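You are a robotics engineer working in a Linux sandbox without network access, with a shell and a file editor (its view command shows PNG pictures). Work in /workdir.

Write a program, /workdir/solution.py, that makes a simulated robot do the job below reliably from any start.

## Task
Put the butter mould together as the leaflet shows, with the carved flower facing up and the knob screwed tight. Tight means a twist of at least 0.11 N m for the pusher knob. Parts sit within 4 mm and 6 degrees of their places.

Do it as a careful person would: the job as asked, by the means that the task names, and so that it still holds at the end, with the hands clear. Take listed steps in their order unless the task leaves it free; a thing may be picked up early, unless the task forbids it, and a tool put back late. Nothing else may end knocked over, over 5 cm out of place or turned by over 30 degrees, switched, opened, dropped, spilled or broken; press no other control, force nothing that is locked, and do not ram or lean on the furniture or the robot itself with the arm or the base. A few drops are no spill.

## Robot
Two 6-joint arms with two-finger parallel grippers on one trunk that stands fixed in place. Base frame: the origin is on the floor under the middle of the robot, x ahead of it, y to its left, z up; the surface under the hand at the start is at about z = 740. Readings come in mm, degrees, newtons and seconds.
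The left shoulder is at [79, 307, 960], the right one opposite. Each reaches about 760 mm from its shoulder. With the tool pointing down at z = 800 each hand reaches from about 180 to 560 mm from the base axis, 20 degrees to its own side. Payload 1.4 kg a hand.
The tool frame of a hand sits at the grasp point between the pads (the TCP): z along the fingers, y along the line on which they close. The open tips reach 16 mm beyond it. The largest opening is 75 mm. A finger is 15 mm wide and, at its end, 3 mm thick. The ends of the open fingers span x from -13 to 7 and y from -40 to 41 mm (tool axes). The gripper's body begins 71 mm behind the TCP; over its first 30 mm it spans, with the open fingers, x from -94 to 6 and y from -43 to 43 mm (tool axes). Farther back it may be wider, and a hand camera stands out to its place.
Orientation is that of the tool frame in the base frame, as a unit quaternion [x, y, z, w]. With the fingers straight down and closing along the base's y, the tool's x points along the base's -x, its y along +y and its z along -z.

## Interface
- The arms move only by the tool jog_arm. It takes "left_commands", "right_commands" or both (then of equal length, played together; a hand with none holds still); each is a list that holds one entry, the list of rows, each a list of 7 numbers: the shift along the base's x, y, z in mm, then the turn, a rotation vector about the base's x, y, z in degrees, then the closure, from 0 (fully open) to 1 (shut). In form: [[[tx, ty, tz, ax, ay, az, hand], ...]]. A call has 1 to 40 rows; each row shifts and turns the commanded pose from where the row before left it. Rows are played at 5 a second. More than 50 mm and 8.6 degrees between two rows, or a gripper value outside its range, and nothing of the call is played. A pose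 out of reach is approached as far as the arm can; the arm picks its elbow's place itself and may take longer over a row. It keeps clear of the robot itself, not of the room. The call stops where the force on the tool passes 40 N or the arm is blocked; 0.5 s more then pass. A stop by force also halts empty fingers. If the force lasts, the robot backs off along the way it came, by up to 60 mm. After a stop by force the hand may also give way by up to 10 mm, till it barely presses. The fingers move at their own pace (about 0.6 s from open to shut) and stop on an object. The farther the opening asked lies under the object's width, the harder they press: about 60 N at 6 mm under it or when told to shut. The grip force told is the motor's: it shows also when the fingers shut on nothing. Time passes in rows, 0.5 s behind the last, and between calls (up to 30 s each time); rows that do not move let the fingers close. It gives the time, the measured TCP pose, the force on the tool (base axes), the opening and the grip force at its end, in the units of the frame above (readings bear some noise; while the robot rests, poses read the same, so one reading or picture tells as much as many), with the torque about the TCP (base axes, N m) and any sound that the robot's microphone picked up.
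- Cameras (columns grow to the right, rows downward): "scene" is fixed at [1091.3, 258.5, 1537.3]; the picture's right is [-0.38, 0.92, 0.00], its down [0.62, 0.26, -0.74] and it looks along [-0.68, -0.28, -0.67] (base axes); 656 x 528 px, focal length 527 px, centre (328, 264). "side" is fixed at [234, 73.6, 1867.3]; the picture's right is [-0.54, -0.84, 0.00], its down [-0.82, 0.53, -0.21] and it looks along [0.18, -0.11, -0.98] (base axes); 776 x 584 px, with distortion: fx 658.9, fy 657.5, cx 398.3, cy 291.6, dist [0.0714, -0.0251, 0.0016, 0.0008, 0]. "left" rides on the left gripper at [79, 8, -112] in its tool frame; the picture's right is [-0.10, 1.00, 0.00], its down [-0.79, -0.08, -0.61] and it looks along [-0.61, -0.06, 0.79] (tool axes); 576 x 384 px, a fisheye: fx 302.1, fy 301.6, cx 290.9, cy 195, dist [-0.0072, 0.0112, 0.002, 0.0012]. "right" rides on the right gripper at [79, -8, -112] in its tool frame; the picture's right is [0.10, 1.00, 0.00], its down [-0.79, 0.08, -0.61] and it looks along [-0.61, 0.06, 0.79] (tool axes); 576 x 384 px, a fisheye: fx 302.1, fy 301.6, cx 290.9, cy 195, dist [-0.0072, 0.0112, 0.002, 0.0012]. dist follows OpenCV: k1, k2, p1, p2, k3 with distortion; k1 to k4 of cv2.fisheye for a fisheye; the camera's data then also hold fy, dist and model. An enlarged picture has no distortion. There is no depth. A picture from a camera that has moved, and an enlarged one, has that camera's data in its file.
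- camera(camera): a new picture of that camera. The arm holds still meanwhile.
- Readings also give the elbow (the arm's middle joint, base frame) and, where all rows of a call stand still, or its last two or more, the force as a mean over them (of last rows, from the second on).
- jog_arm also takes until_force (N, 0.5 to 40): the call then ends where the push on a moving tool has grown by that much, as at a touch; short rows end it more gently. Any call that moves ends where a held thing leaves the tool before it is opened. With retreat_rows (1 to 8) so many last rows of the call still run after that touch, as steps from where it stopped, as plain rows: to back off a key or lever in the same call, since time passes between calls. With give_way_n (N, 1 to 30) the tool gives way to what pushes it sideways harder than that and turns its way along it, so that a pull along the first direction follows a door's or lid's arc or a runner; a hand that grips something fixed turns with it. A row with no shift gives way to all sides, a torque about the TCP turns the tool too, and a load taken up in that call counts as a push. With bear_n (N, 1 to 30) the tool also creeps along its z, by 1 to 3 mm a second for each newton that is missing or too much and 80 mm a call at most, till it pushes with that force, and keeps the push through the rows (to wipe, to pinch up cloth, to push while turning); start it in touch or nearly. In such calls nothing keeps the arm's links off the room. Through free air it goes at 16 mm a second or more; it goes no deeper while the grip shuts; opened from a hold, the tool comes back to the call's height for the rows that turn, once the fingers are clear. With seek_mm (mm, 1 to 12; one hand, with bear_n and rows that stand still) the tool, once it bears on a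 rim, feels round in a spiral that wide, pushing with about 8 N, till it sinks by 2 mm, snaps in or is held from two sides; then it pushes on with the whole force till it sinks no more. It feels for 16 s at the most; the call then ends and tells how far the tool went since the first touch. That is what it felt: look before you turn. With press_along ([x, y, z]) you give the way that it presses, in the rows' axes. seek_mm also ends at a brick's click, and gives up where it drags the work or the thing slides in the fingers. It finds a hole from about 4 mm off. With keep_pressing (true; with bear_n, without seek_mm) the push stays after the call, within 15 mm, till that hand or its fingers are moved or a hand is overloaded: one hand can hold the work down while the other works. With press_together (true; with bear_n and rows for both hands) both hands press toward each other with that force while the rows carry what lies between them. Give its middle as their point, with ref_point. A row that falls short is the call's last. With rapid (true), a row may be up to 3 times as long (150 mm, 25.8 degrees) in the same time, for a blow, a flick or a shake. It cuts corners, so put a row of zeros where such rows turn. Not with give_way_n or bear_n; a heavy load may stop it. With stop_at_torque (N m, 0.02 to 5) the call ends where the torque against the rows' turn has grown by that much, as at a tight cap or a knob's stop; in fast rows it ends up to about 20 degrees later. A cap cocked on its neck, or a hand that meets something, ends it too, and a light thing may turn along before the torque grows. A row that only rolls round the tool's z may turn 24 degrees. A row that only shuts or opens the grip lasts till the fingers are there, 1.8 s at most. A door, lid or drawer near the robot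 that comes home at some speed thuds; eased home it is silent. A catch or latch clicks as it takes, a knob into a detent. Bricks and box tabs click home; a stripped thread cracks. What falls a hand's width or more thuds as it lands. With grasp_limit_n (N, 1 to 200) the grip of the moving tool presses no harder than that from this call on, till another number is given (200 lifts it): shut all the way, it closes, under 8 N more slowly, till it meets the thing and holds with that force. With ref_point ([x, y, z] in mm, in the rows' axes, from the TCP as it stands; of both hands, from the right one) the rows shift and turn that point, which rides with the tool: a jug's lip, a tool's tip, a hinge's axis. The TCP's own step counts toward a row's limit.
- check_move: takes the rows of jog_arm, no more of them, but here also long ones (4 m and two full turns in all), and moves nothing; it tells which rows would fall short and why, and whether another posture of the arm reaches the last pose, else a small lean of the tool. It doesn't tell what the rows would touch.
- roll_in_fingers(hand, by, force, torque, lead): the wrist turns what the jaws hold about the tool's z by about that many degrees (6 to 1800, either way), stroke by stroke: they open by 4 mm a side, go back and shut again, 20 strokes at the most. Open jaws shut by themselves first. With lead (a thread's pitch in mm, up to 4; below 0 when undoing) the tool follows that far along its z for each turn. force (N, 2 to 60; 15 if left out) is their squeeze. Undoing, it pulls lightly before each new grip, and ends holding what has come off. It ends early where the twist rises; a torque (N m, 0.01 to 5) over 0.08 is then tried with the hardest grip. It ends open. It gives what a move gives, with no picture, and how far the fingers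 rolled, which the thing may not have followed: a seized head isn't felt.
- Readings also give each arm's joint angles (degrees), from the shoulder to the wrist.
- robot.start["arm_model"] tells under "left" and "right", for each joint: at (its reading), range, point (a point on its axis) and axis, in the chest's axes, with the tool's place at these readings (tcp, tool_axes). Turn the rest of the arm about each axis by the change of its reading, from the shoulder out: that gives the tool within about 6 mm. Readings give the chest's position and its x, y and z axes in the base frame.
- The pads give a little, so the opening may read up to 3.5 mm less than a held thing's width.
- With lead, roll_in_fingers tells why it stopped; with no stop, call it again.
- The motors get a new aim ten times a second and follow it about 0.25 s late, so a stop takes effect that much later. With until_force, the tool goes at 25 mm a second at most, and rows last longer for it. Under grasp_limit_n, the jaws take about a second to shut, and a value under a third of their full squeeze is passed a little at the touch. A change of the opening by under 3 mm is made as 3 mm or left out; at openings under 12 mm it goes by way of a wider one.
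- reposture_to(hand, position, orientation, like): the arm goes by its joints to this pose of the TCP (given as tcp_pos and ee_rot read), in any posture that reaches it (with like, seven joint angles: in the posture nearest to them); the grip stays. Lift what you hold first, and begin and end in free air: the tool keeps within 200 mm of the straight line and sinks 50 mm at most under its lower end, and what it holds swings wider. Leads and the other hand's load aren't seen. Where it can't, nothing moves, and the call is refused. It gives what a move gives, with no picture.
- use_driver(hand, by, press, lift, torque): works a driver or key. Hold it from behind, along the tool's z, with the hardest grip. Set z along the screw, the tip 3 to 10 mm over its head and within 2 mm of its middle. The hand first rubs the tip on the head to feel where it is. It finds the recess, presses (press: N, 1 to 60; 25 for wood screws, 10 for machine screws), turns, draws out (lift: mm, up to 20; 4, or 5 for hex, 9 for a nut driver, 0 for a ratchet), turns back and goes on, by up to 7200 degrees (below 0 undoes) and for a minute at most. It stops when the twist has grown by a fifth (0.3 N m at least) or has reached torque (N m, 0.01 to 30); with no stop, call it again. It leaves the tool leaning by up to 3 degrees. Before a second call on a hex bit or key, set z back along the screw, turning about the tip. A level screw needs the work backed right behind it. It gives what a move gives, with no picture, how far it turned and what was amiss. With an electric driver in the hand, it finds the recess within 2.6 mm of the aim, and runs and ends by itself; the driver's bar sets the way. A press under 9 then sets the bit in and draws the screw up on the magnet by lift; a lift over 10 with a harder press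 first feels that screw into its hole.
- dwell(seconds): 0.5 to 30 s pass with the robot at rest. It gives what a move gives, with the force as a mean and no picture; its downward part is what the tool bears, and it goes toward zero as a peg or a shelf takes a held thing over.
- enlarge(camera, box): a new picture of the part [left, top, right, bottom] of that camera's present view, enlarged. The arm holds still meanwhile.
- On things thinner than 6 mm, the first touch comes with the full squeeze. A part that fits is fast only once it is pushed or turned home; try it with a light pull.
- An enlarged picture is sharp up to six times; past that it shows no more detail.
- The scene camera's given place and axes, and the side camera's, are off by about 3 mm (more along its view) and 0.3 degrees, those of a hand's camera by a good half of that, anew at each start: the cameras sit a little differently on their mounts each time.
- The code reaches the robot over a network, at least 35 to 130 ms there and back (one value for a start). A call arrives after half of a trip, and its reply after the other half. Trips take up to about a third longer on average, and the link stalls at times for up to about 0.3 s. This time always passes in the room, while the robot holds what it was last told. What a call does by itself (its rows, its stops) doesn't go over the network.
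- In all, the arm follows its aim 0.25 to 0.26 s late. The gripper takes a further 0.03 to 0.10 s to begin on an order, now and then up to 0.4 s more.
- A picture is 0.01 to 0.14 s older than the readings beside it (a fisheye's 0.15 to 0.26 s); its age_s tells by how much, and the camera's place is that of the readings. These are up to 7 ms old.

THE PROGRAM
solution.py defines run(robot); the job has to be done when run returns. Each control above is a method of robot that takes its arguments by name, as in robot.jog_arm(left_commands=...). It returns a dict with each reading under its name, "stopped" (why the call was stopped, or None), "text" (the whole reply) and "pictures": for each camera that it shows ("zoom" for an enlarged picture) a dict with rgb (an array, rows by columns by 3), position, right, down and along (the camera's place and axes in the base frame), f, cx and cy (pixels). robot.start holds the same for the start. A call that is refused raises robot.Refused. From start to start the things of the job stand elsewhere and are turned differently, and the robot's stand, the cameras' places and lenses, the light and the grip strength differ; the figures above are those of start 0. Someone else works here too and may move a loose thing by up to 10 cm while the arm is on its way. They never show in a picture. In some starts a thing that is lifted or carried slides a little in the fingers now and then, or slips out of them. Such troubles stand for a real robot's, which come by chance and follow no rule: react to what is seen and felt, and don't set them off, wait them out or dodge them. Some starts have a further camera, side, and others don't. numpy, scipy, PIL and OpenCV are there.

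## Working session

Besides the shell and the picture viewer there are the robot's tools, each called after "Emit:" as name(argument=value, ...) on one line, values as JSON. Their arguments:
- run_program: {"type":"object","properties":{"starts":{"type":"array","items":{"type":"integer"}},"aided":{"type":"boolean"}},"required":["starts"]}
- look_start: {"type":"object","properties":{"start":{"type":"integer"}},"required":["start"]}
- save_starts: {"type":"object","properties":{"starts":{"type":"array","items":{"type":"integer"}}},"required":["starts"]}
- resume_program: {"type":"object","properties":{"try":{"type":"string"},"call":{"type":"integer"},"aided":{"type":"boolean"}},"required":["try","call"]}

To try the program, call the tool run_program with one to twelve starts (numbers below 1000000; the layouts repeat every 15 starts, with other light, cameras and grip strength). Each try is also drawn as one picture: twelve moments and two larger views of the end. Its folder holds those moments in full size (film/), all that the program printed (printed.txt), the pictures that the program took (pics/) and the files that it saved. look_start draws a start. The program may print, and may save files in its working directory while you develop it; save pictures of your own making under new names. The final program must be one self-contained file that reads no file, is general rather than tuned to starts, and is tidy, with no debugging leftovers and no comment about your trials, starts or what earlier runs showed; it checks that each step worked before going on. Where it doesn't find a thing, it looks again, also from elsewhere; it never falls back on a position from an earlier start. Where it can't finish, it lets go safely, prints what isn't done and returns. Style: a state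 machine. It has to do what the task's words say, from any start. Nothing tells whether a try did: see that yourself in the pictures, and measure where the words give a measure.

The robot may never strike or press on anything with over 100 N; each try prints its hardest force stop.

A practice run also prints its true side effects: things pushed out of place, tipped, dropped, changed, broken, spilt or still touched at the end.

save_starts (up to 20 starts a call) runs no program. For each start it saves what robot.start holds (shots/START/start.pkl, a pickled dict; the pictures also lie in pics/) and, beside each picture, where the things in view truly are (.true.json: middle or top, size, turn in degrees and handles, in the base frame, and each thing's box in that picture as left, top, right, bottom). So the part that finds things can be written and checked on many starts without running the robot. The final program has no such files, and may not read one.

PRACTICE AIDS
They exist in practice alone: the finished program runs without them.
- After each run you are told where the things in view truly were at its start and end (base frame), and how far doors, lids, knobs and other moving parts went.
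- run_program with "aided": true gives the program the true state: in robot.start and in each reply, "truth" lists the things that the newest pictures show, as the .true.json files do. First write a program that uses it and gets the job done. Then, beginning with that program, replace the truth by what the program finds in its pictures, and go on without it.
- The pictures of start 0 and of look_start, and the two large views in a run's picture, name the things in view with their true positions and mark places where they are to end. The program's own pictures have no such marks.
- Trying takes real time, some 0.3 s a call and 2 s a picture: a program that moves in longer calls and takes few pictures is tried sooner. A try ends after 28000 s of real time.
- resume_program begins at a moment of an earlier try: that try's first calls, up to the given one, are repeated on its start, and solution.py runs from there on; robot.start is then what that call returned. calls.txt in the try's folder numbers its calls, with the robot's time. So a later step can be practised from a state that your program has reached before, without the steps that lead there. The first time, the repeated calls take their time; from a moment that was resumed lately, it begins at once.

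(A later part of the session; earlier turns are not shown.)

```bash
cd /workdir && ls -la . src dev runs && wc -l src/* dev/*.py && cat src/a_geom.py src/b_kin.py
```

```text
.:
total 48
drwxr-xr-x  9 agent agent 4096 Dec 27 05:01 .
drwxr-xr-x 22 root  root  4096 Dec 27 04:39 ..
drwxr-xr-x  2 agent agent 4096 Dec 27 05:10 dev
drwxr-xr-x  2 agent agent 4096 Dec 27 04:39 pics
drwxr-xr-x  6 agent agent 4096 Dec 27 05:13 runs
drwxr-xr-x 37 agent agent 4096 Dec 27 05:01 shots
-rw-r--r--  1 agent agent 8513 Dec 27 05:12 solution.py
drwxr-xr-x  2 agent agent 4096 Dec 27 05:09 src
drwxr-xr-x  3 agent agent 4096 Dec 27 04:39 start0
drwxr-xr-x  2 agent agent 4096 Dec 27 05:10 tmp

dev:
total 32
drwxr-xr-x 2 agent agent 4096 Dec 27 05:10 .
drwxr-xr-x 9 agent agent 4096 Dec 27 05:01 ..
-rw-r--r-- 1 agent agent  551 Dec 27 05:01 load.py
-rw-r--r-- 1 agent agent  798 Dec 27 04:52 mont.py
-rw-r--r-- 1 agent agent 1473 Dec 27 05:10 parfit.py
-rw-r--r-- 1 agent agent 3418 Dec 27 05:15 shapes0.py
-rw-r--r-- 1 agent agent 1657 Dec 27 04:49 util0.py
-rw-r--r-- 1 agent agent 2311 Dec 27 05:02 util1.py

runs:
total 24
drwxr-xr-x 6 agent agent 4096 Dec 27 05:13 .
drwxr-xr-x 9 agent agent 4096 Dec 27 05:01 ..
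drwxr-xr-x 4 agent agent 4096 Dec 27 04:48 002_start1
drwxr-xr-x 4 agent agent 4096 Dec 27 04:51 003_start1
drwxr-xr-x 4 agent agent 4096 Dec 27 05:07 005_start1
drwxr-xr-x 4 agent agent 4096 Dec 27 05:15 006_start0

src:
total 36
drwxr-xr-x 2 agent agent  4096 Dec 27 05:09 .
drwxr-xr-x 9 agent agent  4096 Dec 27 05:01 ..
-rw-r--r-- 1 agent agent  1665 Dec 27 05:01 a_geom.py
-rw-r--r-- 1 agent agent  2880 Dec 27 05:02 b_kin.py
-rw-r--r-- 1 agent agent  7782 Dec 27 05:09 c_shapes.py
-rw-r--r-- 1 agent agent 12004 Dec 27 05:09 e_fit.py
   77 src/a_geom.py
   58 src/b_kin.py
  151 src/c_shapes.py
  242 src/e_fit.py
   11 dev/load.py
   15 dev/mont.py
   24 dev/parfit.py
   64 dev/shapes0.py
   30 dev/util0.py
   40 dev/util1.py
  712 total
import cv2
import numpy as np
from scipy.spatial import ConvexHull
from scipy.spatial.transform import Rotation


# ---------------------------------------------------------------- rigid motions (mm, degrees)

def vec(*values):
    return np.array(values, float)


def unit(v):
    return v / np.maximum(np.linalg.norm(v, axis=-1, keepdims=True), 1e-12)


def rot(degrees):
    """Rotation matrix of a rotation vector."""
    return cv2.Rodrigues(np.radians(np.asarray(degrees, float)))[0]


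def turn_of(R):
    """Rotation vector of a rotation matrix."""
    return np.degrees(Rotation.from_matrix(R).as_rotvec())


def frame(p=(0, 0, 0), R=None):
    T = np.eye(4)
    T[:3, 3] = p
    if R is not None:
        T[:3, :3] = R
    return T


def flat(x, y, z, yaw=0.0):
    return frame((x, y, z), rot((0, 0, yaw)))


def spin(rx, ry, rz):
    return frame(R=rot((rx, ry, rz)))


def inv(T):
    return frame(-T[:3, :3].T @ T[:3, 3], T[:3, :3].T)


def apply(T, points):
    return np.asarray(points, float) @ T[:3, :3].T + T[:3, 3]


def raised(T, dz):
    return frame((0, 0, dz)) @ T


def nudged(T, step):
    """T shifted by step[:3] and turned about its own origin by step[3:], in the parent's axes."""
    return frame(T[:3, 3] + step[:3], rot(step[3:]) @ T[:3, :3])


def offset(A, B):
    """The step that nudges B into A."""
    return np.r_[A[:3, 3] - B[:3, 3], turn_of(A[:3, :3] @ B[:3, :3].T)]


def yaw_of(T):
    return np.degrees(np.arctan2(T[1, 0], T[0, 0]))


def tilt_of(T):
    return np.degrees(np.arccos(np.clip(T[2, 2], -1, 1)))


def wrap(angle, period=360.0):
    return (angle + period / 2) % period - period / 2


DOWN = spin(0, 180, 0)


# ---------------------------------------------------------------- arm kinematics

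class Linkage:
    """Closed-form kinematics of one arm: a swivel, three pitch joints, a yaw and a roll."""

    def __init__(self, model, chest):
        keep = [0, 1, 3, 4, 5, 6]
        self.at = np.array(model['at'], float)[keep]
        self.range = np.array(model['range'], float)[keep]
        self.points = apply(chest, np.array(model['point'], float)[keep])
        self.axes = unit(np.array(model['axis'], float)[keep] @ chest[:3, :3].T)
        u, _, vt = np.linalg.svd(np.array(model['tool_axes'], float).T)
        self.tool = chest @ frame(model['tcp'], u @ vt)
        P, A = self.points, self.axes
        t = np.linalg.lstsq(np.c_[A[4], -A[5]], P[5] - P[4], rcond=None)[0]
        wrist = P[4] + t[0] * A[4]
        outward = np.cross(A[1], (0, 0, 1))
        self.foot = np.r_[P[0, :2], P[1, 2]]
        self.stub = (P[1] - P[0]) @ outward
        links = [P[2] - P[1], P[3] - P[2], wrist - P[3]]
        self.lengths = [np.linalg.norm(v) for v in links]
        self.bend = np.degrees(np.arctan2(links[1] @ outward, links[1][2])) - self.at[1] - self.at[2]
        self.wrist = apply(inv(self.tool), wrist)
        self.sense = np.sign(A[0, 2])

    def forward(self, q):
        """Tool pose, and each joint's point and axis, at these joint angles."""
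        T = np.eye(4)
        points, axes = [], []
        for p, a, change in zip(self.points, self.axes, q - self.at):
            points.append(apply(T, p))
            axes.append(T[:3, :3] @ a)
            R = rot(a * change)
            T = T @ frame(p - R @ p, R)
        return T @ self.tool, np.array(points), np.array(axes)

    def inverse(self, T):
        """Joint angles for a tool pose, and the degrees left to the nearest limit (below 0: unreachable)."""
        w = apply(T, self.wrist) - self.foot
        swivel = np.arctan2(w[1], w[0])
        outward, across = vec(np.cos(swivel), np.sin(swivel), 0), vec(-np.sin(swivel), np.cos(swivel), 0)
        z = T[:3, 2]
        pitch = np.arctan2(z @ outward, z[2]) % (2 * np.pi)
        yaw = np.arccos(np.clip(self.sense * z @ across, -1, 1))
        back = unit(np.cross(across, z))
        roll = np.arctan2(-(T[:3, 1] @ back), T[:3, 0] @ back)
        a, b, c = self.lengths
        r, h = w @ outward - self.stub - c * np.sin(pitch), w[2] - c * np.cos(pitch)
        span = np.hypot(r, h)
        elbow = np.arccos(np.clip((span ** 2 - a * a - b * b) / (2 * a * b), -1, 1))
        shoulder = np.arctan2(r, h) - np.arctan2(b * np.sin(elbow), a + b * np.cos(elbow))
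        q = np.degrees([self.sense * swivel, shoulder, elbow, pitch - shoulder - elbow, yaw, self.sense * roll])
        q[2] -= self.bend
        q[3] += self.bend
        room = min((q - self.range[:, 0]).min(), (self.range[:, 1] - q).min(), 0.5 * (a + b - span))
        return q, room
```

```bash
cd /workdir && cat src/c_shapes.py src/e_fit.py
```

```text
# ---------------------------------------------------------------- shapes

UP = vec(0, 0, 1)


class Solid:
    """A convex body."""

    def __init__(self, corners):
        self.corners = np.asarray(corners, float)
        planes = ConvexHull(self.corners).equations
        self.planes = planes[np.unique(planes.round(3), axis=0, return_index=True)[1]]
        self.middle = (self.corners.min(0) + self.corners.max(0)) / 2
        self.radius = np.linalg.norm(self.corners - self.middle, axis=1).max()

    def blocks(self, eye, points):
        """Which of the points this body hides from the eye."""
        rays = points - eye
        share = np.clip(rays @ (self.middle - eye) / (rays * rays).sum(1), 0, 1)
        near = np.flatnonzero(np.linalg.norm(eye + rays * share[:, None] - self.middle, axis=1) < self.radius)
        hidden = np.zeros(len(points), bool)
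        if len(near):
            start = self.planes[:, :3] @ eye + self.planes[:, 3]
            rate = rays[near] @ self.planes[:, :3].T
            t = -start / np.where(np.abs(rate) < 1e-9, 1e-9, rate)
            enter = np.where(rate < 0, t, 0).max(1)
            leave = np.where(rate < 0, 1, t).min(1)
            hidden[near] = np.maximum(enter, 0) < np.minimum(leave, 1)
        return hidden

    def distance(self, points):
        """A lower bound of each point's distance, below 0 inside."""
        return (points @ self.planes[:, :3].T + self.planes[:, 3]).max(1)


def block(xs, ys, zs):
    return Solid([(x, y, z) for x in xs for y in ys for z in zs])


def compass(count):
    angles = np.arange(count) * 2 * np.pi / count
    return np.c_[np.cos(angles), np.sin(angles), np.zeros(count)]


class Shape:
    """What a thing looks like (edges, outlines of turned parts, face colours) and the room it takes."""

    PITCH = 3.0

    def __init__(self, wood):
        self.wood = wood
        self.edges = np.zeros((0, 14))      # point, tangent, the two faces' normals, rounding, weight
        self.turned = np.zeros((0, 7))      # axis x, axis y, radius, z, outward and upward normal, weight
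        self.skin = np.zeros((0, 6))        # point, normal
        self.solids = []

    def _edge(self, points, tangents, first, second, rounding, weight):
        columns = [np.broadcast_to(c, (len(points), 3)) for c in (points, tangents, first, second)]
        self.edges = np.vstack([self.edges, np.c_[tuple(columns + [np.tile((rounding, weight), (len(points), 1))])]])

    def line(self, a, b, first, second, rounding=0.0, weight=1.0):
        length = np.linalg.norm(b - a)
        margin = min(1.0 + rounding, length / 2) / length
        shares = np.linspace(margin, 1 - margin, max(2, round(length / self.PITCH)))
        self._edge(a + shares[:, None] * (b - a), unit(b - a), first, second, rounding, weight)

    def ring(self, centre, radii, normal=UP, yaw=0.0, count=16, weight=1.0):
        """An ellipse on a level face: a hole's mouth or a carving."""
        c, R = compass(count), rot((0, 0, yaw))
        tangents = unit(np.c_[-c[:, 1] * radii[0], c[:, 0] * radii[1], c[:, 2]]) @ R.T
        self._edge(centre + (c * (*radii, 0)) @ R.T, tangents, normal, normal, 0.0, weight)

    def prism(self, outline, height, rounding=0.0):
        """Edges of an upright prism with an anticlockwise outline."""
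        corners = np.c_[np.array(outline, float), np.zeros(len(outline))]
        normals = np.cross(unit(np.roll(corners, -1, 0) - corners), UP)
        for k, (a, n) in enumerate(zip(corners, normals)):
            b, before = corners[(k + 1) % len(corners)], normals[k - 1]
            self.line(a + height * UP, b + height * UP, UP, n, rounding)
            self.line(a, b, -UP, n, rounding, 0.5)
            if np.cross(before, n)[2] > 0:
                self.line(a, a + height * UP, before, n, rounding)

    def slab(self, length, width, height, rounding=0.0):
        x, y = length / 2, width / 2
        self.prism([(-x, -y), (x, -y), (x, y), (-x, y)], height, rounding)
        self.filled((-x, x), (-y, y), (0, height))

    def filled(self, xs, ys, zs):
        self.solids.append(block(xs, ys, zs))
        spans = np.array([xs, ys, zs], float)
        ticks = [np.linspace(lo + 2, hi - 2, max(2, round((hi - lo) / 9))) for lo, hi in spans]
        for axis in range(3):
            for end in (0, 1):
                grid = [spans[axis, end:end + 1] if k == axis else ticks[k] for k in range(3)]
                points = np.stack(np.meshgrid(*grid), -1).reshape(-1, 3)
                normals = np.tile(np.eye(3)[axis] * (2 * end - 1), (len(points), 1))
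                self.skin = np.vstack([self.skin, np.c_[points, normals]])

    def lathe(self, x, y, profile, rims=(), weight=1.0, wooden=True):
        """A convex turned body. profile: (radius, z) going up; rims: where it has a sharp edge."""
        profile = np.array(profile, float)
        steps = np.diff(profile, axis=0)
        normals = unit(np.c_[steps[:, 1], -steps[:, 0]])
        for start, step, normal in zip(profile, steps, normals):
            count = max(1, round(np.linalg.norm(step) / self.PITCH))
            for share in (np.arange(count) + 0.5) / count:
                self.turned = np.vstack([self.turned, (x, y, *(start + share * step), *normal, weight)])
        normals = np.vstack([(0, -1), normals, (0, 1)])
        for k in rims:
            radius, z = profile[k]
            c = compass(max(14, round(2.5 * radius)))
            faces = [c * normals[j, 0] + UP * normals[j, 1] for j in (k, k + 1)]
            self._edge((x, y, z) + radius * c, np.cross(UP, c), *faces, 0.0, weight * (1.0 if k else 0.5))
        c = compass(12)
        self.solids.append(Solid(np.vstack([(x, y, z) + radius * c for radius, z in profile])))
        if wooden:
            for (radius, z), (out, up) in zip((profile[1:] + profile[:-1]) / 2, normals[1:-1]):
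                self.skin = np.vstack([self.skin, np.c_[(x, y, z) + radius * c, c * out + UP * up]])
            self.skin = np.vstack([self.skin, np.c_[(x, y, profile[-1, 1]) + 0.7 * profile[-1, 0] * c, 0 * c + UP]])

    def contour(self, eye):
        """The edge points that face the eye: places, tangents, weights and places just off the surface."""
        e = self.edges
        place, tangent, first, second = e[:, 0:3], e[:, 3:6], e[:, 6:9], e[:, 9:12]
        sight = unit(eye - place)
        a, b = (first * sight).sum(1), (second * sight).sum(1)
        between = unit(first + second)
        grazing = unit(np.cross(tangent, sight))
        grazing *= np.sign((grazing * between).sum(1))[:, None]
        crease = np.minimum(a, b) > 0
        facing = np.where(crease[:, None], between, grazing)
        place = place + e[:, 12:13] * (facing - first - second)
        weight = e[:, 13] * np.where(crease & (e[:, 12] > 0), 0.3, 1.0)
        weight = weight * (np.linalg.norm(np.cross(tangent, sight), axis=1) > 0.15)
        seen = (np.maximum(a, b) > 0.02) & (weight > 0)
        found = [(place[seen], tangent[seen], weight[seen], (e[:, 0:3] + 0.3 * between)[seen])]
        t = self.turned
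        if len(t):
            away = eye[:2] - t[:, :2]
            cosine = (t[:, 4] * t[:, 2] - t[:, 5] * (eye[2] - t[:, 3])) / (t[:, 4] * np.hypot(*away.T) + 1e-9)
            ok = np.abs(cosine) < 0.97
            t, bearing, swing = t[ok], np.arctan2(away[ok, 1], away[ok, 0]), np.arccos(cosine[ok])
            for angle in (bearing - swing, bearing + swing):
                out = np.c_[np.cos(angle), np.sin(angle), 0 * angle]
                place = t[:, [0, 1, 3]] + t[:, 2:3] * out
                normal = out * t[:, 4:5] + UP * t[:, 5:6]
                found.append((place, unit(np.cross(normal, eye - place)), t[:, 6], place + 0.3 * normal))
        return [np.concatenate(column) for column in zip(*found)]


# ---------------------------------------------------------------- fitting shapes to pictures

class Node:
    """An uncertain pose in its parent's frame (the base frame if there is none), with or without a shape."""

    def __init__(self, local, doubt, parent=None, shape=None):
        self.parent, self.shape = parent, shape
        self.assume(local, doubt)

    def assume(self, local, doubt):
        """Start afresh from this pose. doubt: six standard deviations, or a covariance."""
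        doubt = np.asarray(doubt, float)
        self.local = self.mean = local
        self.cov = self.prior = np.diag(doubt ** 2) if doubt.ndim == 1 else doubt

    def keep(self, drift=(0,) * 6):
        """Make the fitted pose the expectation for the next fit."""
        self.assume(self.local, self.cov + np.diag(np.square(drift)))

    def revert(self):
        self.local, self.cov = self.mean, self.prior

    @property
    def pose(self):
        return self.parent.pose @ self.local if self.parent else self.local

    def lineage(self):
        return [self] + (self.parent.lineage() if self.parent else [])

    def leverage(self, points, directions):
        """How far points of this node move along the directions for each of its six steps."""
        axes = self.parent.pose[:3, :3] if self.parent else np.eye(3)
        return np.c_[directions @ axes, np.radians(np.cross(points - self.pose[:3, 3], directions)) @ axes]


def sample(image, uv):
    """Bilinear samples of an image at an array of pixel places."""
    grid = uv.astype(np.float32).reshape(len(uv), -1, 2)
    values = cv2.remap(image, grid, None, cv2.INTER_LINEAR, borderMode=cv2.BORDER_REPLICATE)
    return values.reshape(uv.shape[:-1] + image.shape[2:])


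class View:
    """A picture without distortion, and the node of the camera that took it."""

    def __init__(self, picture, camera, blinds=()):
        self.rgb = np.ascontiguousarray(picture['rgb'][..., :3]).astype(np.float32)
        self.f, self.centre = picture['f'], vec(picture['cx'], picture['cy']) - 0.5
        self.size = vec(self.rgb.shape[1], self.rgb.shape[0])
        self.camera = camera
        self.blinds = list(blinds)          # (node, solid) pairs of the robot that hide things
        self._tensors = {}

    def project(self, points):
        x = apply(inv(self.camera.pose), points)
        depth = np.maximum(x[..., 2:], 1.0)
        return x[..., :2] / depth * self.f + self.centre, depth[..., 0]

    def ray(self, uv):
        return unit(np.append((uv - self.centre) / self.f, 1.0)) @ self.camera.pose[:3, :3].T

    def inside(self, uv, margin=3):
        return ((uv > margin) & (uv < self.size - 1 - margin)).all(-1)

    def tensor(self, blur):
        """Colour structure tensor (xx, xy, yy), and the local brightness."""
        if blur not in self._tensors:
            smooth = cv2.GaussianBlur(self.rgb, (0, 0), blur)
            gx, gy = (cv2.Sobel(smooth, cv2.CV_32F, *order, scale=1 / 8) for order in ((1, 0), (0, 1)))
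            light = cv2.GaussianBlur(smooth.mean(2), (0, 0), 2 * blur)
            self._tensors[blur] = cv2.merge([(gx * gx).sum(2), (gx * gy).sum(2), (gy * gy).sum(2), light])
        return self._tensors[blur]

    def strength(self, uv, normals, blur):
        """Edge strength across the normals at these places (points x places x 2); about 1 at a faint edge."""
        xx, xy, yy, light = np.moveaxis(sample(self.tensor(blur), uv), -1, 0)
        nx, ny = normals[:, :1], normals[:, 1:]
        across = np.maximum(xx * nx * nx + 2 * xy * nx * ny + yy * ny * ny, 0)
        along = np.maximum(xx + yy - across, 0)
        return np.maximum(np.sqrt(across) - np.sqrt(along), 0) * np.hypot(blur, 1.2) / (1.2 + 0.035 * light)

    def hidden(self, points, others):
        eye = self.camera.pose[:3, 3]
        mask = np.zeros(len(points), bool)
        for node, solids in [(n, n.shape.solids) for n in others] + self.blinds:
            back = inv(node.pose)
            own_eye, own_points = apply(back, eye), apply(back, points)
            for solid in solids:
                mask |= solid.blocks(own_eye, own_points)
        return mask


class Trace:
    """The visible edge points of one node in one view."""

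    def __init__(self, view, node, others=()):
        self.view, self.node = view, node
        T = node.pose
        places, tangents, weights, probes = node.shape.contour(apply(inv(T), view.camera.pose[:3, 3]))
        uv, depth = view.project(apply(T, places))
        ok = view.inside(uv) & (depth > 20)
        ok[ok] = ~view.hidden(apply(T, probes[ok]), {node, *others})
        self.places, self.weights, self.uv = places[ok], weights[ok], uv[ok]
        along = unit(view.project(apply(T, (places + 0.2 * tangents)[ok]))[0] - self.uv)
        self.normals = np.c_[along[:, 1], -along[:, 0]]
        self.scale = view.f / depth[ok]     # pixels per mm

    def __len__(self):
        return len(self.places)

    def scan(self, reach, blur):
        """List the edges in the picture within reach pixels of each point."""
        step = max(0.5, blur / 2)
        offsets = np.arange(-np.ceil(reach / step) - 1, np.ceil(reach / step) + 2) * step
        line = self.uv[:, None] + offsets[:, None] * self.normals[:, None]
        aside = np.c_[-self.normals[:, 1], self.normals[:, 0]] * np.clip(0.4 * self.scale, 0.5, 2.0)[:, None]
        s = sum(self.view.strength(line + k * aside[:, None], self.normals, blur) for k in (-1, 0, 1)) / 3
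        left, mid, right = s[:, :-2], s[:, 1:-1], s[:, 2:]
        peak = (mid > left) & (mid >= right)
        bend = np.where(peak, left + right - 2 * mid, -1.0)
        self.found = offsets[1:-1] + step * np.where(peak, 0.5 * (left - right) / np.minimum(bend, -1e-9), 0)
        self.merit = np.where(peak, mid ** 2 / (mid ** 2 + 1.0), 0) * (mid > 0.4)

    def match(self, spread):
        """Each point's distance to its likeliest edge in pixels, and the trust in that edge."""
        moved = ((self.view.project(apply(self.node.pose, self.places))[0] - self.uv) * self.normals).sum(1)
        gaps = self.found - moved[:, None]
        odds = self.merit * np.exp(-0.5 * (gaps / spread) ** 2)
        rows, best = np.arange(len(gaps)), odds.argmax(1)
        return gaps[rows, best], odds[rows, best] / (odds.sum(1) + 0.25)

    def slopes(self):
        """Pixels across the edge for each step of each node that matters."""
        points = apply(self.node.pose, self.places)
        camera = self.view.camera.pose
        x = apply(inv(camera), points)
        pull = np.c_[self.normals, -(self.normals * x[:, :2]).sum(1) / x[:, 2]] * (self.view.f / x[:, 2:])
        pull = pull @ camera[:3, :3].T
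        own, seer = self.node.lineage(), self.view.camera.lineage()
        return ([(n, n.leverage(points, pull)) for n in own if n not in seer]
                + [(n, -n.leverage(points, pull)) for n in seer if n not in own])

    def support(self):
        """The share of the points that lie on an edge of the picture."""
        if len(self) < 8:
            return 0.0
        slack = np.maximum(1.0, 0.3 * self.scale)[:, None]
        self.scan(3 * slack.max(), 1.0)
        hits = (self.merit * np.exp(-0.5 * (self.found / slack) ** 2)).max(1)
        return float((hits * self.weights).sum() / self.weights.sum())


def fit(pairs, free, others=(), reaches=(4.0, 2.0, 1.0, 0.6)):
    """Move the free nodes till the shapes' edges lie on the pictures' edges.

    pairs: (view, node) to match; others: nodes that may hide them; reaches: mm to search in each round.
    """
    slots = {node: slice(6 * k, 6 * k + 6) for k, node in enumerate(free)}
    others = set(others)
    total = None
    for reach in reaches:
        traces = [t for t in (Trace(view, node, others) for view, node in pairs) if len(t) >= 6]
        spreads = [max(0.9, reach * np.median(t.scale)) for t in traces]
        for trace, spread in zip(traces, spreads):
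            trace.scan(2.5 * spread, 1.0 if spread < 5 else 2.0)
        for narrowing in (1.0, 0.85, 0.7):
            total, push = np.zeros((6 * len(free),) * 2), np.zeros(6 * len(free))
            for node, slot in slots.items():
                total[slot, slot] = np.linalg.inv(node.prior)
                push[slot] = total[slot, slot] @ offset(node.mean, node.local)
            for trace, spread in zip(traces, spreads):
                gaps, trust = trace.match(spread * narrowing)
                noise = 4.0 * (0.25 ** 2 + (0.12 * trace.scale) ** 2 + (0.3 * spread) ** 2)
                weights = trust * trace.weights / noise
                J = np.zeros((len(trace), len(push)))
                for node, slope in trace.slopes():
                    if node in slots:
                        J[:, slots[node]] = slope
                total += J.T @ (J * weights[:, None])
                push += J.T @ (gaps * weights)
            step = np.linalg.solve(total, push)
            for node, slot in slots.items():
                node.local = nudged(node.local, step[slot])
    cov = np.linalg.inv(total)
    for node, slot in slots.items():
        node.cov = cov[slot, slot]


def seek(view, nodes, reach, others=(), twists=(0.0,), zooms=(1.0,)):
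    """Slide the nodes' joint outline over the picture by up to reach pixels.

    Returns the best few matches as (score, pixel of the outline's middle, its shift, twist, zoom).
    """
    traces = [Trace(view, node, others) for node in nodes]
    uv, normals, weights = (np.concatenate([getattr(t, name) for t in traces]) for name in ('uv', 'normals', 'weights'))
    if len(uv) < 12:
        return []
    every = max(1, len(uv) // 220)
    uv, normals, weights = uv[::every], normals[::every], weights[::every]
    middle = uv.mean(0)
    cell = max(2, int(np.ceil(reach / 22)))
    cells = int(np.ceil(reach / cell))
    xx, xy, yy, light = cv2.split(view.tensor(1.0))
    size = np.sqrt(np.sqrt((xx - yy) ** 2 + 4 * xy ** 2)) * np.hypot(1.0, 1.2) / (1.2 + 0.035 * light)
    merit = size ** 2 / (size ** 2 + 1.5)
    heading = 0.5 * np.arctan2(2 * xy, xx - yy)
    bins, pad = 12, cells + 2
    layers = []
    for k in range(bins):
        layer = merit * np.maximum(np.cos(2 * (heading - k * np.pi / bins)), 0) ** 4
        layer = cv2.dilate(layer.astype(np.float32), np.ones((cell + 1, cell + 1), np.uint8))[::cell, ::cell]
        layers.append(np.pad(cv2.GaussianBlur(layer, (0, 0), 0.6), 2 * pad))
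    windows = np.lib.stride_tricks.sliding_window_view(np.array(layers), (2 * cells + 1,) * 2, axis=(1, 2))
    matches = []
    for twist in twists:
        turn = rot((0, 0, twist))[:2, :2]
        kinds = np.round((np.arctan2(normals[:, 1], normals[:, 0]) + np.radians(twist)) * bins / np.pi).astype(int) % bins
        for zoom in zooms:
            corner = np.round(((uv - middle) @ turn.T * zoom + middle) / cell).astype(int) + 2 * pad - cells
            corner = np.clip(corner, 0, np.array(windows.shape[2:0:-1]) - 1)
            scores = np.tensordot(weights, windows[kinds, corner[:, 1], corner[:, 0]], 1) / weights.sum()
            for _ in range(3):
                row, column = np.unravel_index(scores.argmax(), scores.shape)
                matches.append((float(scores[row, column]), middle, (vec(column, row) - cells) * cell, twist, zoom))
                scores[max(row - 2, 0):row + 3, max(column - 2, 0):column + 3] = 0
    best = []
    for match in sorted(matches, key=lambda m: -m[0]):
        if all(np.linalg.norm(match[2] - other[2]) > 2.5 * cell for other in best):
            best.append(match)
    return best[:3]


def slid(view, nodes, match):
    """The motion in the base frame that moves the nodes' outline as the match says."""
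    _, middle, shift, twist, zoom = match
    eye = view.camera.pose[:3, 3]
    old, new = view.ray(middle), view.ray(middle + shift)
    distance = np.mean([(node.pose[:3, 3] - eye) @ old for node in nodes])
    R = rot(np.degrees(np.cross(old, new))) @ rot(old * twist)
    return frame(eye + new * distance * (1 / zoom - 1), R) @ frame(-eye)
```

```bash
cd /workdir && cat dev/load.py dev/shapes0.py dev/util1.py dev/mont.py; cat solution.py | head -120
```

```text
import glob,os,pickle,json,sys,numpy as np
np.set_printoptions(precision=2,suppress=True,linewidth=200)
for _f in sorted(glob.glob('/workdir/src/*.py')):
    exec(compile(open(_f).read(),_f,'exec'))
exec(open('/workdir/dev/mont.py').read().split("if __name__")[0])
def start(s): return pickle.load(open(f'/workdir/shots/{s}/start.pkl','rb'))
def truth(s):
    th={}
    for f in sorted(glob.glob(f'/workdir/shots/{s}/pics/*.true.json')):
        for t in json.load(open(f))['things']: th[(t['name'],tuple(t['centre']))]=t
    return list(th.values())
P0=dict(
 base=dict(h=18,r=1.8,px=80,py=36,pr=4,tr=2.5,ph=101,ch=3,gx=35,gr=4,gtr=2.5,gh=27,gch=3,W=120,L=200),
 side=dict(r=0.6,px=80,hr=4.75,g0=55,g1=68,gd=5.5,W=16,H=60),
 end=dict(r=1.5,W=12,H=60),
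 tie=dict(r=0.5,px=36,hr=4.75,W=18,H=14),
 plate=dict(r=0.0,W=53,H=18,cr=3.3,pd=12.5,pa=6.5,pb=3.2,lx=38,ly=9,la=11,lb=4.2,lang=22),
 pusher=dict(r=1.5,W=53,H=14,sr=11,sh=62,ur=4,uh=72,utr=3),
 knob=dict(r0=11,z1=14,r1=11,z2=14.1,r2=11.1,z3=17,r3=19,z4=22,r4=21,z5=31,r5=21,r6=18,H=36),
)
def make(kind,p):
    class O: pass
    o=O(); o.__dict__.update(p); p=o
    s=Shape('light')
    if kind=='base':
        s.slab(p.L,p.W,p.h,p.r)
        for x in(-1,1):
            for y in(-1,1): s.lathe(x*p.px,y*p.py,[(p.pr,p.h),(p.pr,p.ph-p.ch),(p.tr,p.ph)],(0,2))
            s.lathe(x*p.gx,0,[(p.gr,p.h),(p.gr,p.gh-p.gch),(p.gtr,p.gh)],(0,2))
    if kind=='side':
        y=p.W/2; g=y-p.gd
        s.prism([(-94,-y),(94,-y),(94,y),(p.g1,y),(p.g1,g),(p.g0,g),(p.g0,y),(-p.g0,y),(-p.g0,g),(-p.g1,g),(-p.g1,y),(-94,y)],p.H,p.r)
        s.filled((-94,94),(-y,g),(0,p.H))
        for xs in((-94,-p.g1),(-p.g0,p.g0),(p.g1,94)): s.filled(xs,(g,y),(0,p.H))
        for x in(-1,1): s.ring(vec(x*p.px,0,p.H),(p.hr,p.hr))
    if kind=='end': s.slab(65,p.W,p.H,p.r)
    if kind=='tie':
        s.slab(104,p.W,p.H,p.r)
        for x in(-1,1): s.ring(vec(x*p.px,0,p.H),(p.hr,p.hr))
    if kind=='plate':
        s.slab(107,p.W,p.H,p.r); s.ring(vec(0,0,p.H),(p.cr,p.cr),count=8)
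        for k in range(8): s.ring(vec(0,0,p.H)+p.pd*compass(8)[k],(p.pa,p.pb),yaw=45*k,count=10)
        for x in(-1,1):
            for y in(-1,1): s.ring(vec(x*p.lx,y*p.ly,p.H),(p.la,p.lb),yaw=x*y*p.lang,count=14)
    if kind=='pusher':
        s.slab(107,p.W,p.H,p.r); s.lathe(0,0,[(p.sr,p.H),(p.sr,p.sh)],(0,1)); s.lathe(0,0,[(p.ur,p.sh),(p.ur,p.uh-1),(p.utr,p.uh)],(0,2))
    if kind=='knob':
        s.lathe(0,0,[(p.r0,0),(p.r1,p.z1)],(0,))
        s.lathe(0,0,[(p.r2,p.z2),(p.r3,p.z3),(p.r4,p.z4),(p.r5,p.z5),(p.r6,p.H)],(4,))
    return s
KIND={'butter mould base':'base','carved flower plate':'plate','grooved side board':'side','end board':'end','tie bar':'tie','butter pusher':'pusher','pusher knob':'knob'}
def true_pose(t):
    k=KIND[t['name']]
    return flat(t['centre'][0],t['centre'][1],t['centre'][2]-t['size'][2]/2,t['yaw']+(90 if k in('end','tie') else 0))
def campose(p): 
    u,_,vt=np.linalg.svd(np.c_[p['right'],p['down'],p['along']]); return frame(p['position'],u@vt)
def draw(view,nodes,others=(),up=1):
    im=np.clip(view.rgb[...,::-1]*1.3,0,255).astype(np.uint8).copy()
    if up!=1: im=cv2.resize(im,None,fx=up,fy=up,interpolation=cv2.INTER_CUBIC)
    for n in nodes:
        t=Trace(view,n,others)
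        if len(t)<2: continue
        t.scan(4,1.0); hit=(t.merit*np.exp(-0.5*(t.found/np.maximum(1,0.3*t.scale)[:,None])**2)).max(1)
        for uv,h in zip(t.uv,hit):
            cv2.circle(im,tuple(np.round(((uv+0.5)*up-0.5)*16).astype(int)),16,(0,255,0) if h>0.35 else (255,0,255),-1,cv2.LINE_AA,4)
    return im
def lock(view,node,reach=40):
    best=None; T0=node.local
    for m in seek(view,[node],reach,twists=(-4,-2,0,2,4),zooms=(0.96,1,1.04)):
        node.local=T0
        node.assume(slid(view,[node],m)@T0,[15,15,15,5,5,5])
        fit([(view,node)],[node]); s=Trace(view,node).support()
        if best is None or s>best[0]: best=(s,node.local)
    if best: node.local=best[1]
    return best[0] if best else 0

import pickle,time
def campose(p): 
    u,_,vt=np.linalg.svd(np.c_[p['right'],p['down'],p['along']]); return frame(p['position'],u@vt)
def project_raw(p,X):
    X=np.atleast_2d(X).astype(float); K=np.array([[p['f'],0,p['cx']],[0,p.get('fy',p['f']),p['cy']],[0,0,1]])
    if p.get('model')=='fisheye': return cv2.fisheye.projectPoints(X[None],np.zeros(3),np.zeros(3),K,np.array(p['dist'],float))[0][0]
    return cv2.projectPoints(X,np.zeros(3),np.zeros(3),K,np.array(p.get('dist',np.zeros(5)),float))[0][:,0]
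class A:
    def __init__(s,robot):
        s.robot=robot; s.r=robot.start
        s.cmd={h:s.read(h) for h in('left','right')}; s.g={'left':0,'right':0}; s.log=[('start',robot.start)]
        s.L={h:Linkage(s.r['arm_model'][h],frame(s.r['chest position'])) for h in s.cmd}
        s.mount={h:inv(s.cmd[h])@campose(s.r['pictures'][h]) for h in s.cmd}
    def read(s,h): return frame(s.r[h+'_tcp_pos'],Rotation.from_quat(s.r[h+'_ee_rot']).as_matrix())
    def go(s,h,T,g=None,step=40,hold=2,**kw):
        q,room=s.L[h].inverse(T)
        if room<0: print('unreachable',T[:3,3],q); return None
        if g is not None: s.g[h]=g
        d=offset(T,s.cmd[h])
        n=int(max(1,np.ceil(np.linalg.norm(d[:3])/step),np.ceil(np.linalg.norm(d[3:])/8)))
        rows=[[*map(float,d/n),s.g[h]]]*n+[[0,0,0,0,0,0,s.g[h]]]*hold
        s.r=s.robot.jog_arm(**{h+'_commands':[rows]},**kw)
        s.cmd[h]=T
        print('go',h,np.round(T[:3,3],1),'err',np.round(offset(s.read(h),T),1),'F',s.r[h+'_force'],s.r['stopped'],s.r[h+'_width'])
        s.log.append(('go',h,T,s.r))
        return s.r
    def zoom(s,c,box,tag=''):
        r=s.robot.enlarge(camera=c,box=[int(round(b)) for b in box]); s.log.append(('zoom',c,tag,r['pictures']['zoom'],s.r)); return r
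    def at(s,c,X,size,tag=''):
        p=s.robot.start['pictures'][c]
        C=s.cmd[c]@s.mount[c] if c in s.cmd else campose(p)
        x=apply(inv(C),X); H,W=p['rgb'].shape[:2]
        uv=project_raw(p,[x+[-size/2,0,0],x+[size/2,0,0],x])
        box=[max(uv[0,0],0),max(uv[2,1]-8,0),min(uv[1,0],W),min(uv[2,1]+8,H)]
        if box[2]-box[0]<16 or box[3]-box[1]<8: print('out of view',tag); return
        try: return s.zoom(c,box,tag)
        except s.robot.Refused as e: print(e,box)
    def save(s):
        pickle.dump(s.log,open('log.pkl','wb'))
import cv2,numpy as np,sys
def mont(ims,out,cols=3,scale=1.0,labels=None):
    ims=[cv2.imread(i) if isinstance(i,str) else i for i in ims]
    H=max(i.shape[0] for i in ims); W=max(i.shape[1] for i in ims)
    rows=(len(ims)+cols-1)//cols
    M=np.zeros((rows*H,min(cols,len(ims))*W,3),np.uint8)
    for k,i in enumerate(ims):
        y,x=k//cols*H,k%cols*W
        M[y:y+i.shape[0],x:x+i.shape[1]]=i
        if labels: cv2.putText(M,str(labels[k]),(x+4,y+16),0,0.55/min(scale,1),(0,255,255),1 if scale>0.7 else 2)
    if scale!=1: M=cv2.resize(M,None,fx=scale,fy=scale,interpolation=cv2.INTER_AREA if scale<1 else cv2.INTER_CUBIC)
    cv2.imwrite(out,M)
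if __name__=='__main__':
    fs=sys.argv[4:]
    mont(fs,sys.argv[1],int(sys.argv[2]),float(sys.argv[3]),[f.split('/')[-1][:-4] for f in fs])
import cv2
import numpy as np
from scipy.spatial import ConvexHull
from scipy.spatial.transform import Rotation


# ---------------------------------------------------------------- rigid motions (mm, degrees)

def vec(*values):
    return np.array(values, float)


def unit(v):
    return v / np.maximum(np.linalg.norm(v, axis=-1, keepdims=True), 1e-12)


def rot(degrees):
    """Rotation matrix of a rotation vector."""
    return cv2.Rodrigues(np.radians(np.asarray(degrees, float)))[0]


def turn_of(R):
    """Rotation vector of a rotation matrix."""
    return np.degrees(Rotation.from_matrix(R).as_rotvec())


def frame(p=(0, 0, 0), R=None):
    T = np.eye(4)
    T[:3, 3] = p
    if R is not None:
        T[:3, :3] = R
    return T


def flat(x, y, z, yaw=0.0):
    return frame((x, y, z), rot((0, 0, yaw)))


def spin(rx, ry, rz):
    return frame(R=rot((rx, ry, rz)))


def inv(T):
    return frame(-T[:3, :3].T @ T[:3, 3], T[:3, :3].T)


def apply(T, points):
    return np.asarray(points, float) @ T[:3, :3].T + T[:3, 3]


def raised(T, dz):
    return frame((0, 0, dz)) @ T


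def nudged(T, step):
    """T shifted by step[:3] and turned about its own origin by step[3:], in the parent's axes."""
    return frame(T[:3, 3] + step[:3], rot(step[3:]) @ T[:3, :3])


def offset(A, B):
    """The step that nudges B into A."""
    return np.r_[A[:3, 3] - B[:3, 3], turn_of(A[:3, :3] @ B[:3, :3].T)]


def yaw_of(T):
    return np.degrees(np.arctan2(T[1, 0], T[0, 0]))


def tilt_of(T):
    return np.degrees(np.arccos(np.clip(T[2, 2], -1, 1)))


def wrap(angle, period=360.0):
    return (angle + period / 2) % period - period / 2


DOWN = spin(0, 180, 0)


# ---------------------------------------------------------------- arm kinematics

class Linkage:
    """Closed-form kinematics of one arm: a swivel, three pitch joints, a yaw and a roll."""

    def __init__(self, model, chest):
        keep = [0, 1, 3, 4, 5, 6]
        self.at = np.array(model['at'], float)[keep]
        self.range = np.array(model['range'], float)[keep]
        self.points = apply(chest, np.array(model['point'], float)[keep])
        self.axes = unit(np.array(model['axis'], float)[keep] @ chest[:3, :3].T)
        u, _, vt = np.linalg.svd(np.array(model['tool_axes'], float).T)
        self.tool = chest @ frame(model['tcp'], u @ vt)
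        P, A = self.points, self.axes
        t = np.linalg.lstsq(np.c_[A[4], -A[5]], P[5] - P[4], rcond=None)[0]
        wrist = P[4] + t[0] * A[4]
        outward = np.cross(A[1], (0, 0, 1))
        self.foot = np.r_[P[0, :2], P[1, 2]]
        self.stub = (P[1] - P[0]) @ outward
        links = [P[2] - P[1], P[3] - P[2], wrist - P[3]]
        self.lengths = [np.linalg.norm(v) for v in links]
        self.bend = np.degrees(np.arctan2(links[1] @ outward, links[1][2])) - self.at[1] - self.at[2]
        self.wrist = apply(inv(self.tool), wrist)
        self.sense = np.sign(A[0, 2])

    def forward(self, q):
        """Tool pose, and each joint's point and axis, at these joint angles."""
        T = np.eye(4)
        points, axes = [], []
        for p, a, change in zip(self.points, self.axes, q - self.at):
            points.append(apply(T, p))
            axes.append(T[:3, :3] @ a)
            R = rot(a * change)
            T = T @ frame(p - R @ p, R)
        return T @ self.tool, np.array(points), np.array(axes)

    def inverse(self, T):
        """Joint angles for a tool pose, and the degrees left to the nearest limit (below 0: unreachable)."""
        w = apply(T, self.wrist) - self.foot
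        swivel = np.arctan2(w[1], w[0])
        outward, across = vec(np.cos(swivel), np.sin(swivel), 0), vec(-np.sin(swivel), np.cos(swivel), 0)
```

```bash
cd /workdir && python3 dev/mont.py tmp/m.png 2 1 start0/pics/000_scene.png start0/pics/000_side.png start0/pics/000_left.png start0/pics/000_right.png; cat shots/0/pics/*side.true.json | head -c 2500; ls shots/0/pics; tail -n +195 solution.py
```

```text
{"time_s": 0.0, "things": [{"name": "butter mould base", "centre": [426.0, -87.0, 790.0], "size": [200.0, 120.0, 101.0], "yaw": -133.0, "tilt": 0, "foot_top_z": [740.0, 841.0], "box": [356, 241, 481, 329]}, {"name": "carved flower plate", "centre": [424.0, 118.0, 758.0], "size": [107.0, 53.0, 18.0], "yaw": -163.0, "tilt": 0, "foot_top_z": [749.0, 767.0], "box": [283, 317, 352, 383]}, {"name": "grooved side board", "centre": [507.0, 285.0, 779.0], "size": [188.0, 16.0, 60.0], "yaw": -2.0, "tilt": 0, "foot_top_z": [749.0, 809.0], "box": [166, 307, 238, 414]}, {"name": "end board", "centre": [381.0, -304.0, 779.0], "size": [12.0, 65.0, 60.0], "yaw": -87.0, "tilt": 0, "foot_top_z": [749.0, 809.0], "box": [523, 215, 558, 258]}, {"name": "tie bar", "centre": [593.0, -54.0, 747.0], "size": [18.0, 104.0, 14.0], "yaw": 1.0, "tilt": 0, "foot_top_z": [740.0, 754.0], "box": [324, 198, 380, 239]}, {"name": "grooved side board", "centre": [541.0, 215.0, 779.0], "size": [188.0, 16.0, 60.0], "yaw": -171.0, "tilt": 0, "foot_top_z": [749.0, 809.0], "box": [186, 273, 272, 368]}, {"name": "end board", "centre": [385.0, -374.0, 779.0], "size": [12.0, 65.0, 60.0], "yaw": -87.0, "tilt": 0, "foot_top_z": [749.0, 809.0], "box": [559, 195, 591, 229]}, {"name": "tie bar", "centre": [510.0, -361.0, 756.0], "size": [18.0, 104.0, 14.0], "yaw": -94.0, "tilt": 0, "foot_top_z": [749.0, 763.0], "box":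 [502, 139, 532, 180]}, {"name": "butter pusher", "centre": [292.0, -460.0, 781.0], "size": [107.0, 53.0, 72.0], "yaw": 128.0, "tilt": 6, "foot_top_z": [740.0, 822.0], "box": [615, 203, 664, 268]}, {"name": "pusher knob", "centre": [537.0, -519.0, 767.0], "size": [42.0, 42.0, 36.0], "yaw": 47.0, "tilt": 0, "foot_top_z": [749.0, 785.0]}, {"name": "mould fittings board", "centre": [477.0, -398.0, 750.0], "size": [300.0, 290.0, 21.0], "yaw": -87.0, "tilt": 0, "foot_top_z": [740.0, 761.0], "box": [433, 66, 660, 283]}, {"name": "yellow t-shirt", "centre": [571.0, 518.0, 772.0], "corners": [[688.0, 565.0, 748.0], [615.0, 617.0, 742.0], [471.0, 447.0, 744.0], [520.0, 417.0, 744.0]], "top_z": 851.0, "own_corners": [[575.0, 439.0, 741.0], [567.0, 511.0, 741.0], [669.0, 567.0, 741.0], [494.0, 463.0, 741.0]], "lies_open": 0.21, "neck": [593.0, 602.0, 745.0], "box": [-4, 350, 135, 465]}, {"name": "mould parts board", "centre": [520.0, 215.0, 744.0], "size": [300.0, 290.0, 9.0], "yaw": -90.0, "tilt": 0, "foot_top_z": [740.0, 749.0], "box": [121, 221, 360, 458]}]}000_left.json
000_left.png
000_left.true.json
000_right.json
000_right.png
000_right.true.json
000_scene.json
000_scene.png
000_scene.true.json
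000_side.json
000_side.png
000_side.true.json
        a.at('scene',apply(T,(-30,0,-50)),260,'grip'); a.at('scene',apply(T,(-15,0,-15)),120,'grip')
        a.go('right',T,g=0.8,hold=4); a.at('scene',apply(T,(-15,0,-15)),120,'grip'); a.zoom('right',[150,160,426,200],'shut'); a.g['right']=0
    jgo(a,'right',tool((350,-350,980),0))
    for p,yaw,pit,X,size,tag in [((500,-480,850),-30,45,(537,-519,767),90,'knob'),((420,-470,850),-20,45,(537,-519,767),90,'knob'),((450,-480,900),-20,10,(537,-519,767),90,'knob')]:
        jgo(a,'right',tool(p,yaw,pit)); a.at('right',X,size,tag)
    jgo(a,'right',tool((350,-350,980),0))
    for t in robot.start['truth'][:10]:
        a.at('scene',t['centre'],max(t['size'])*1.35+30,t['name'])
    a.save()
```

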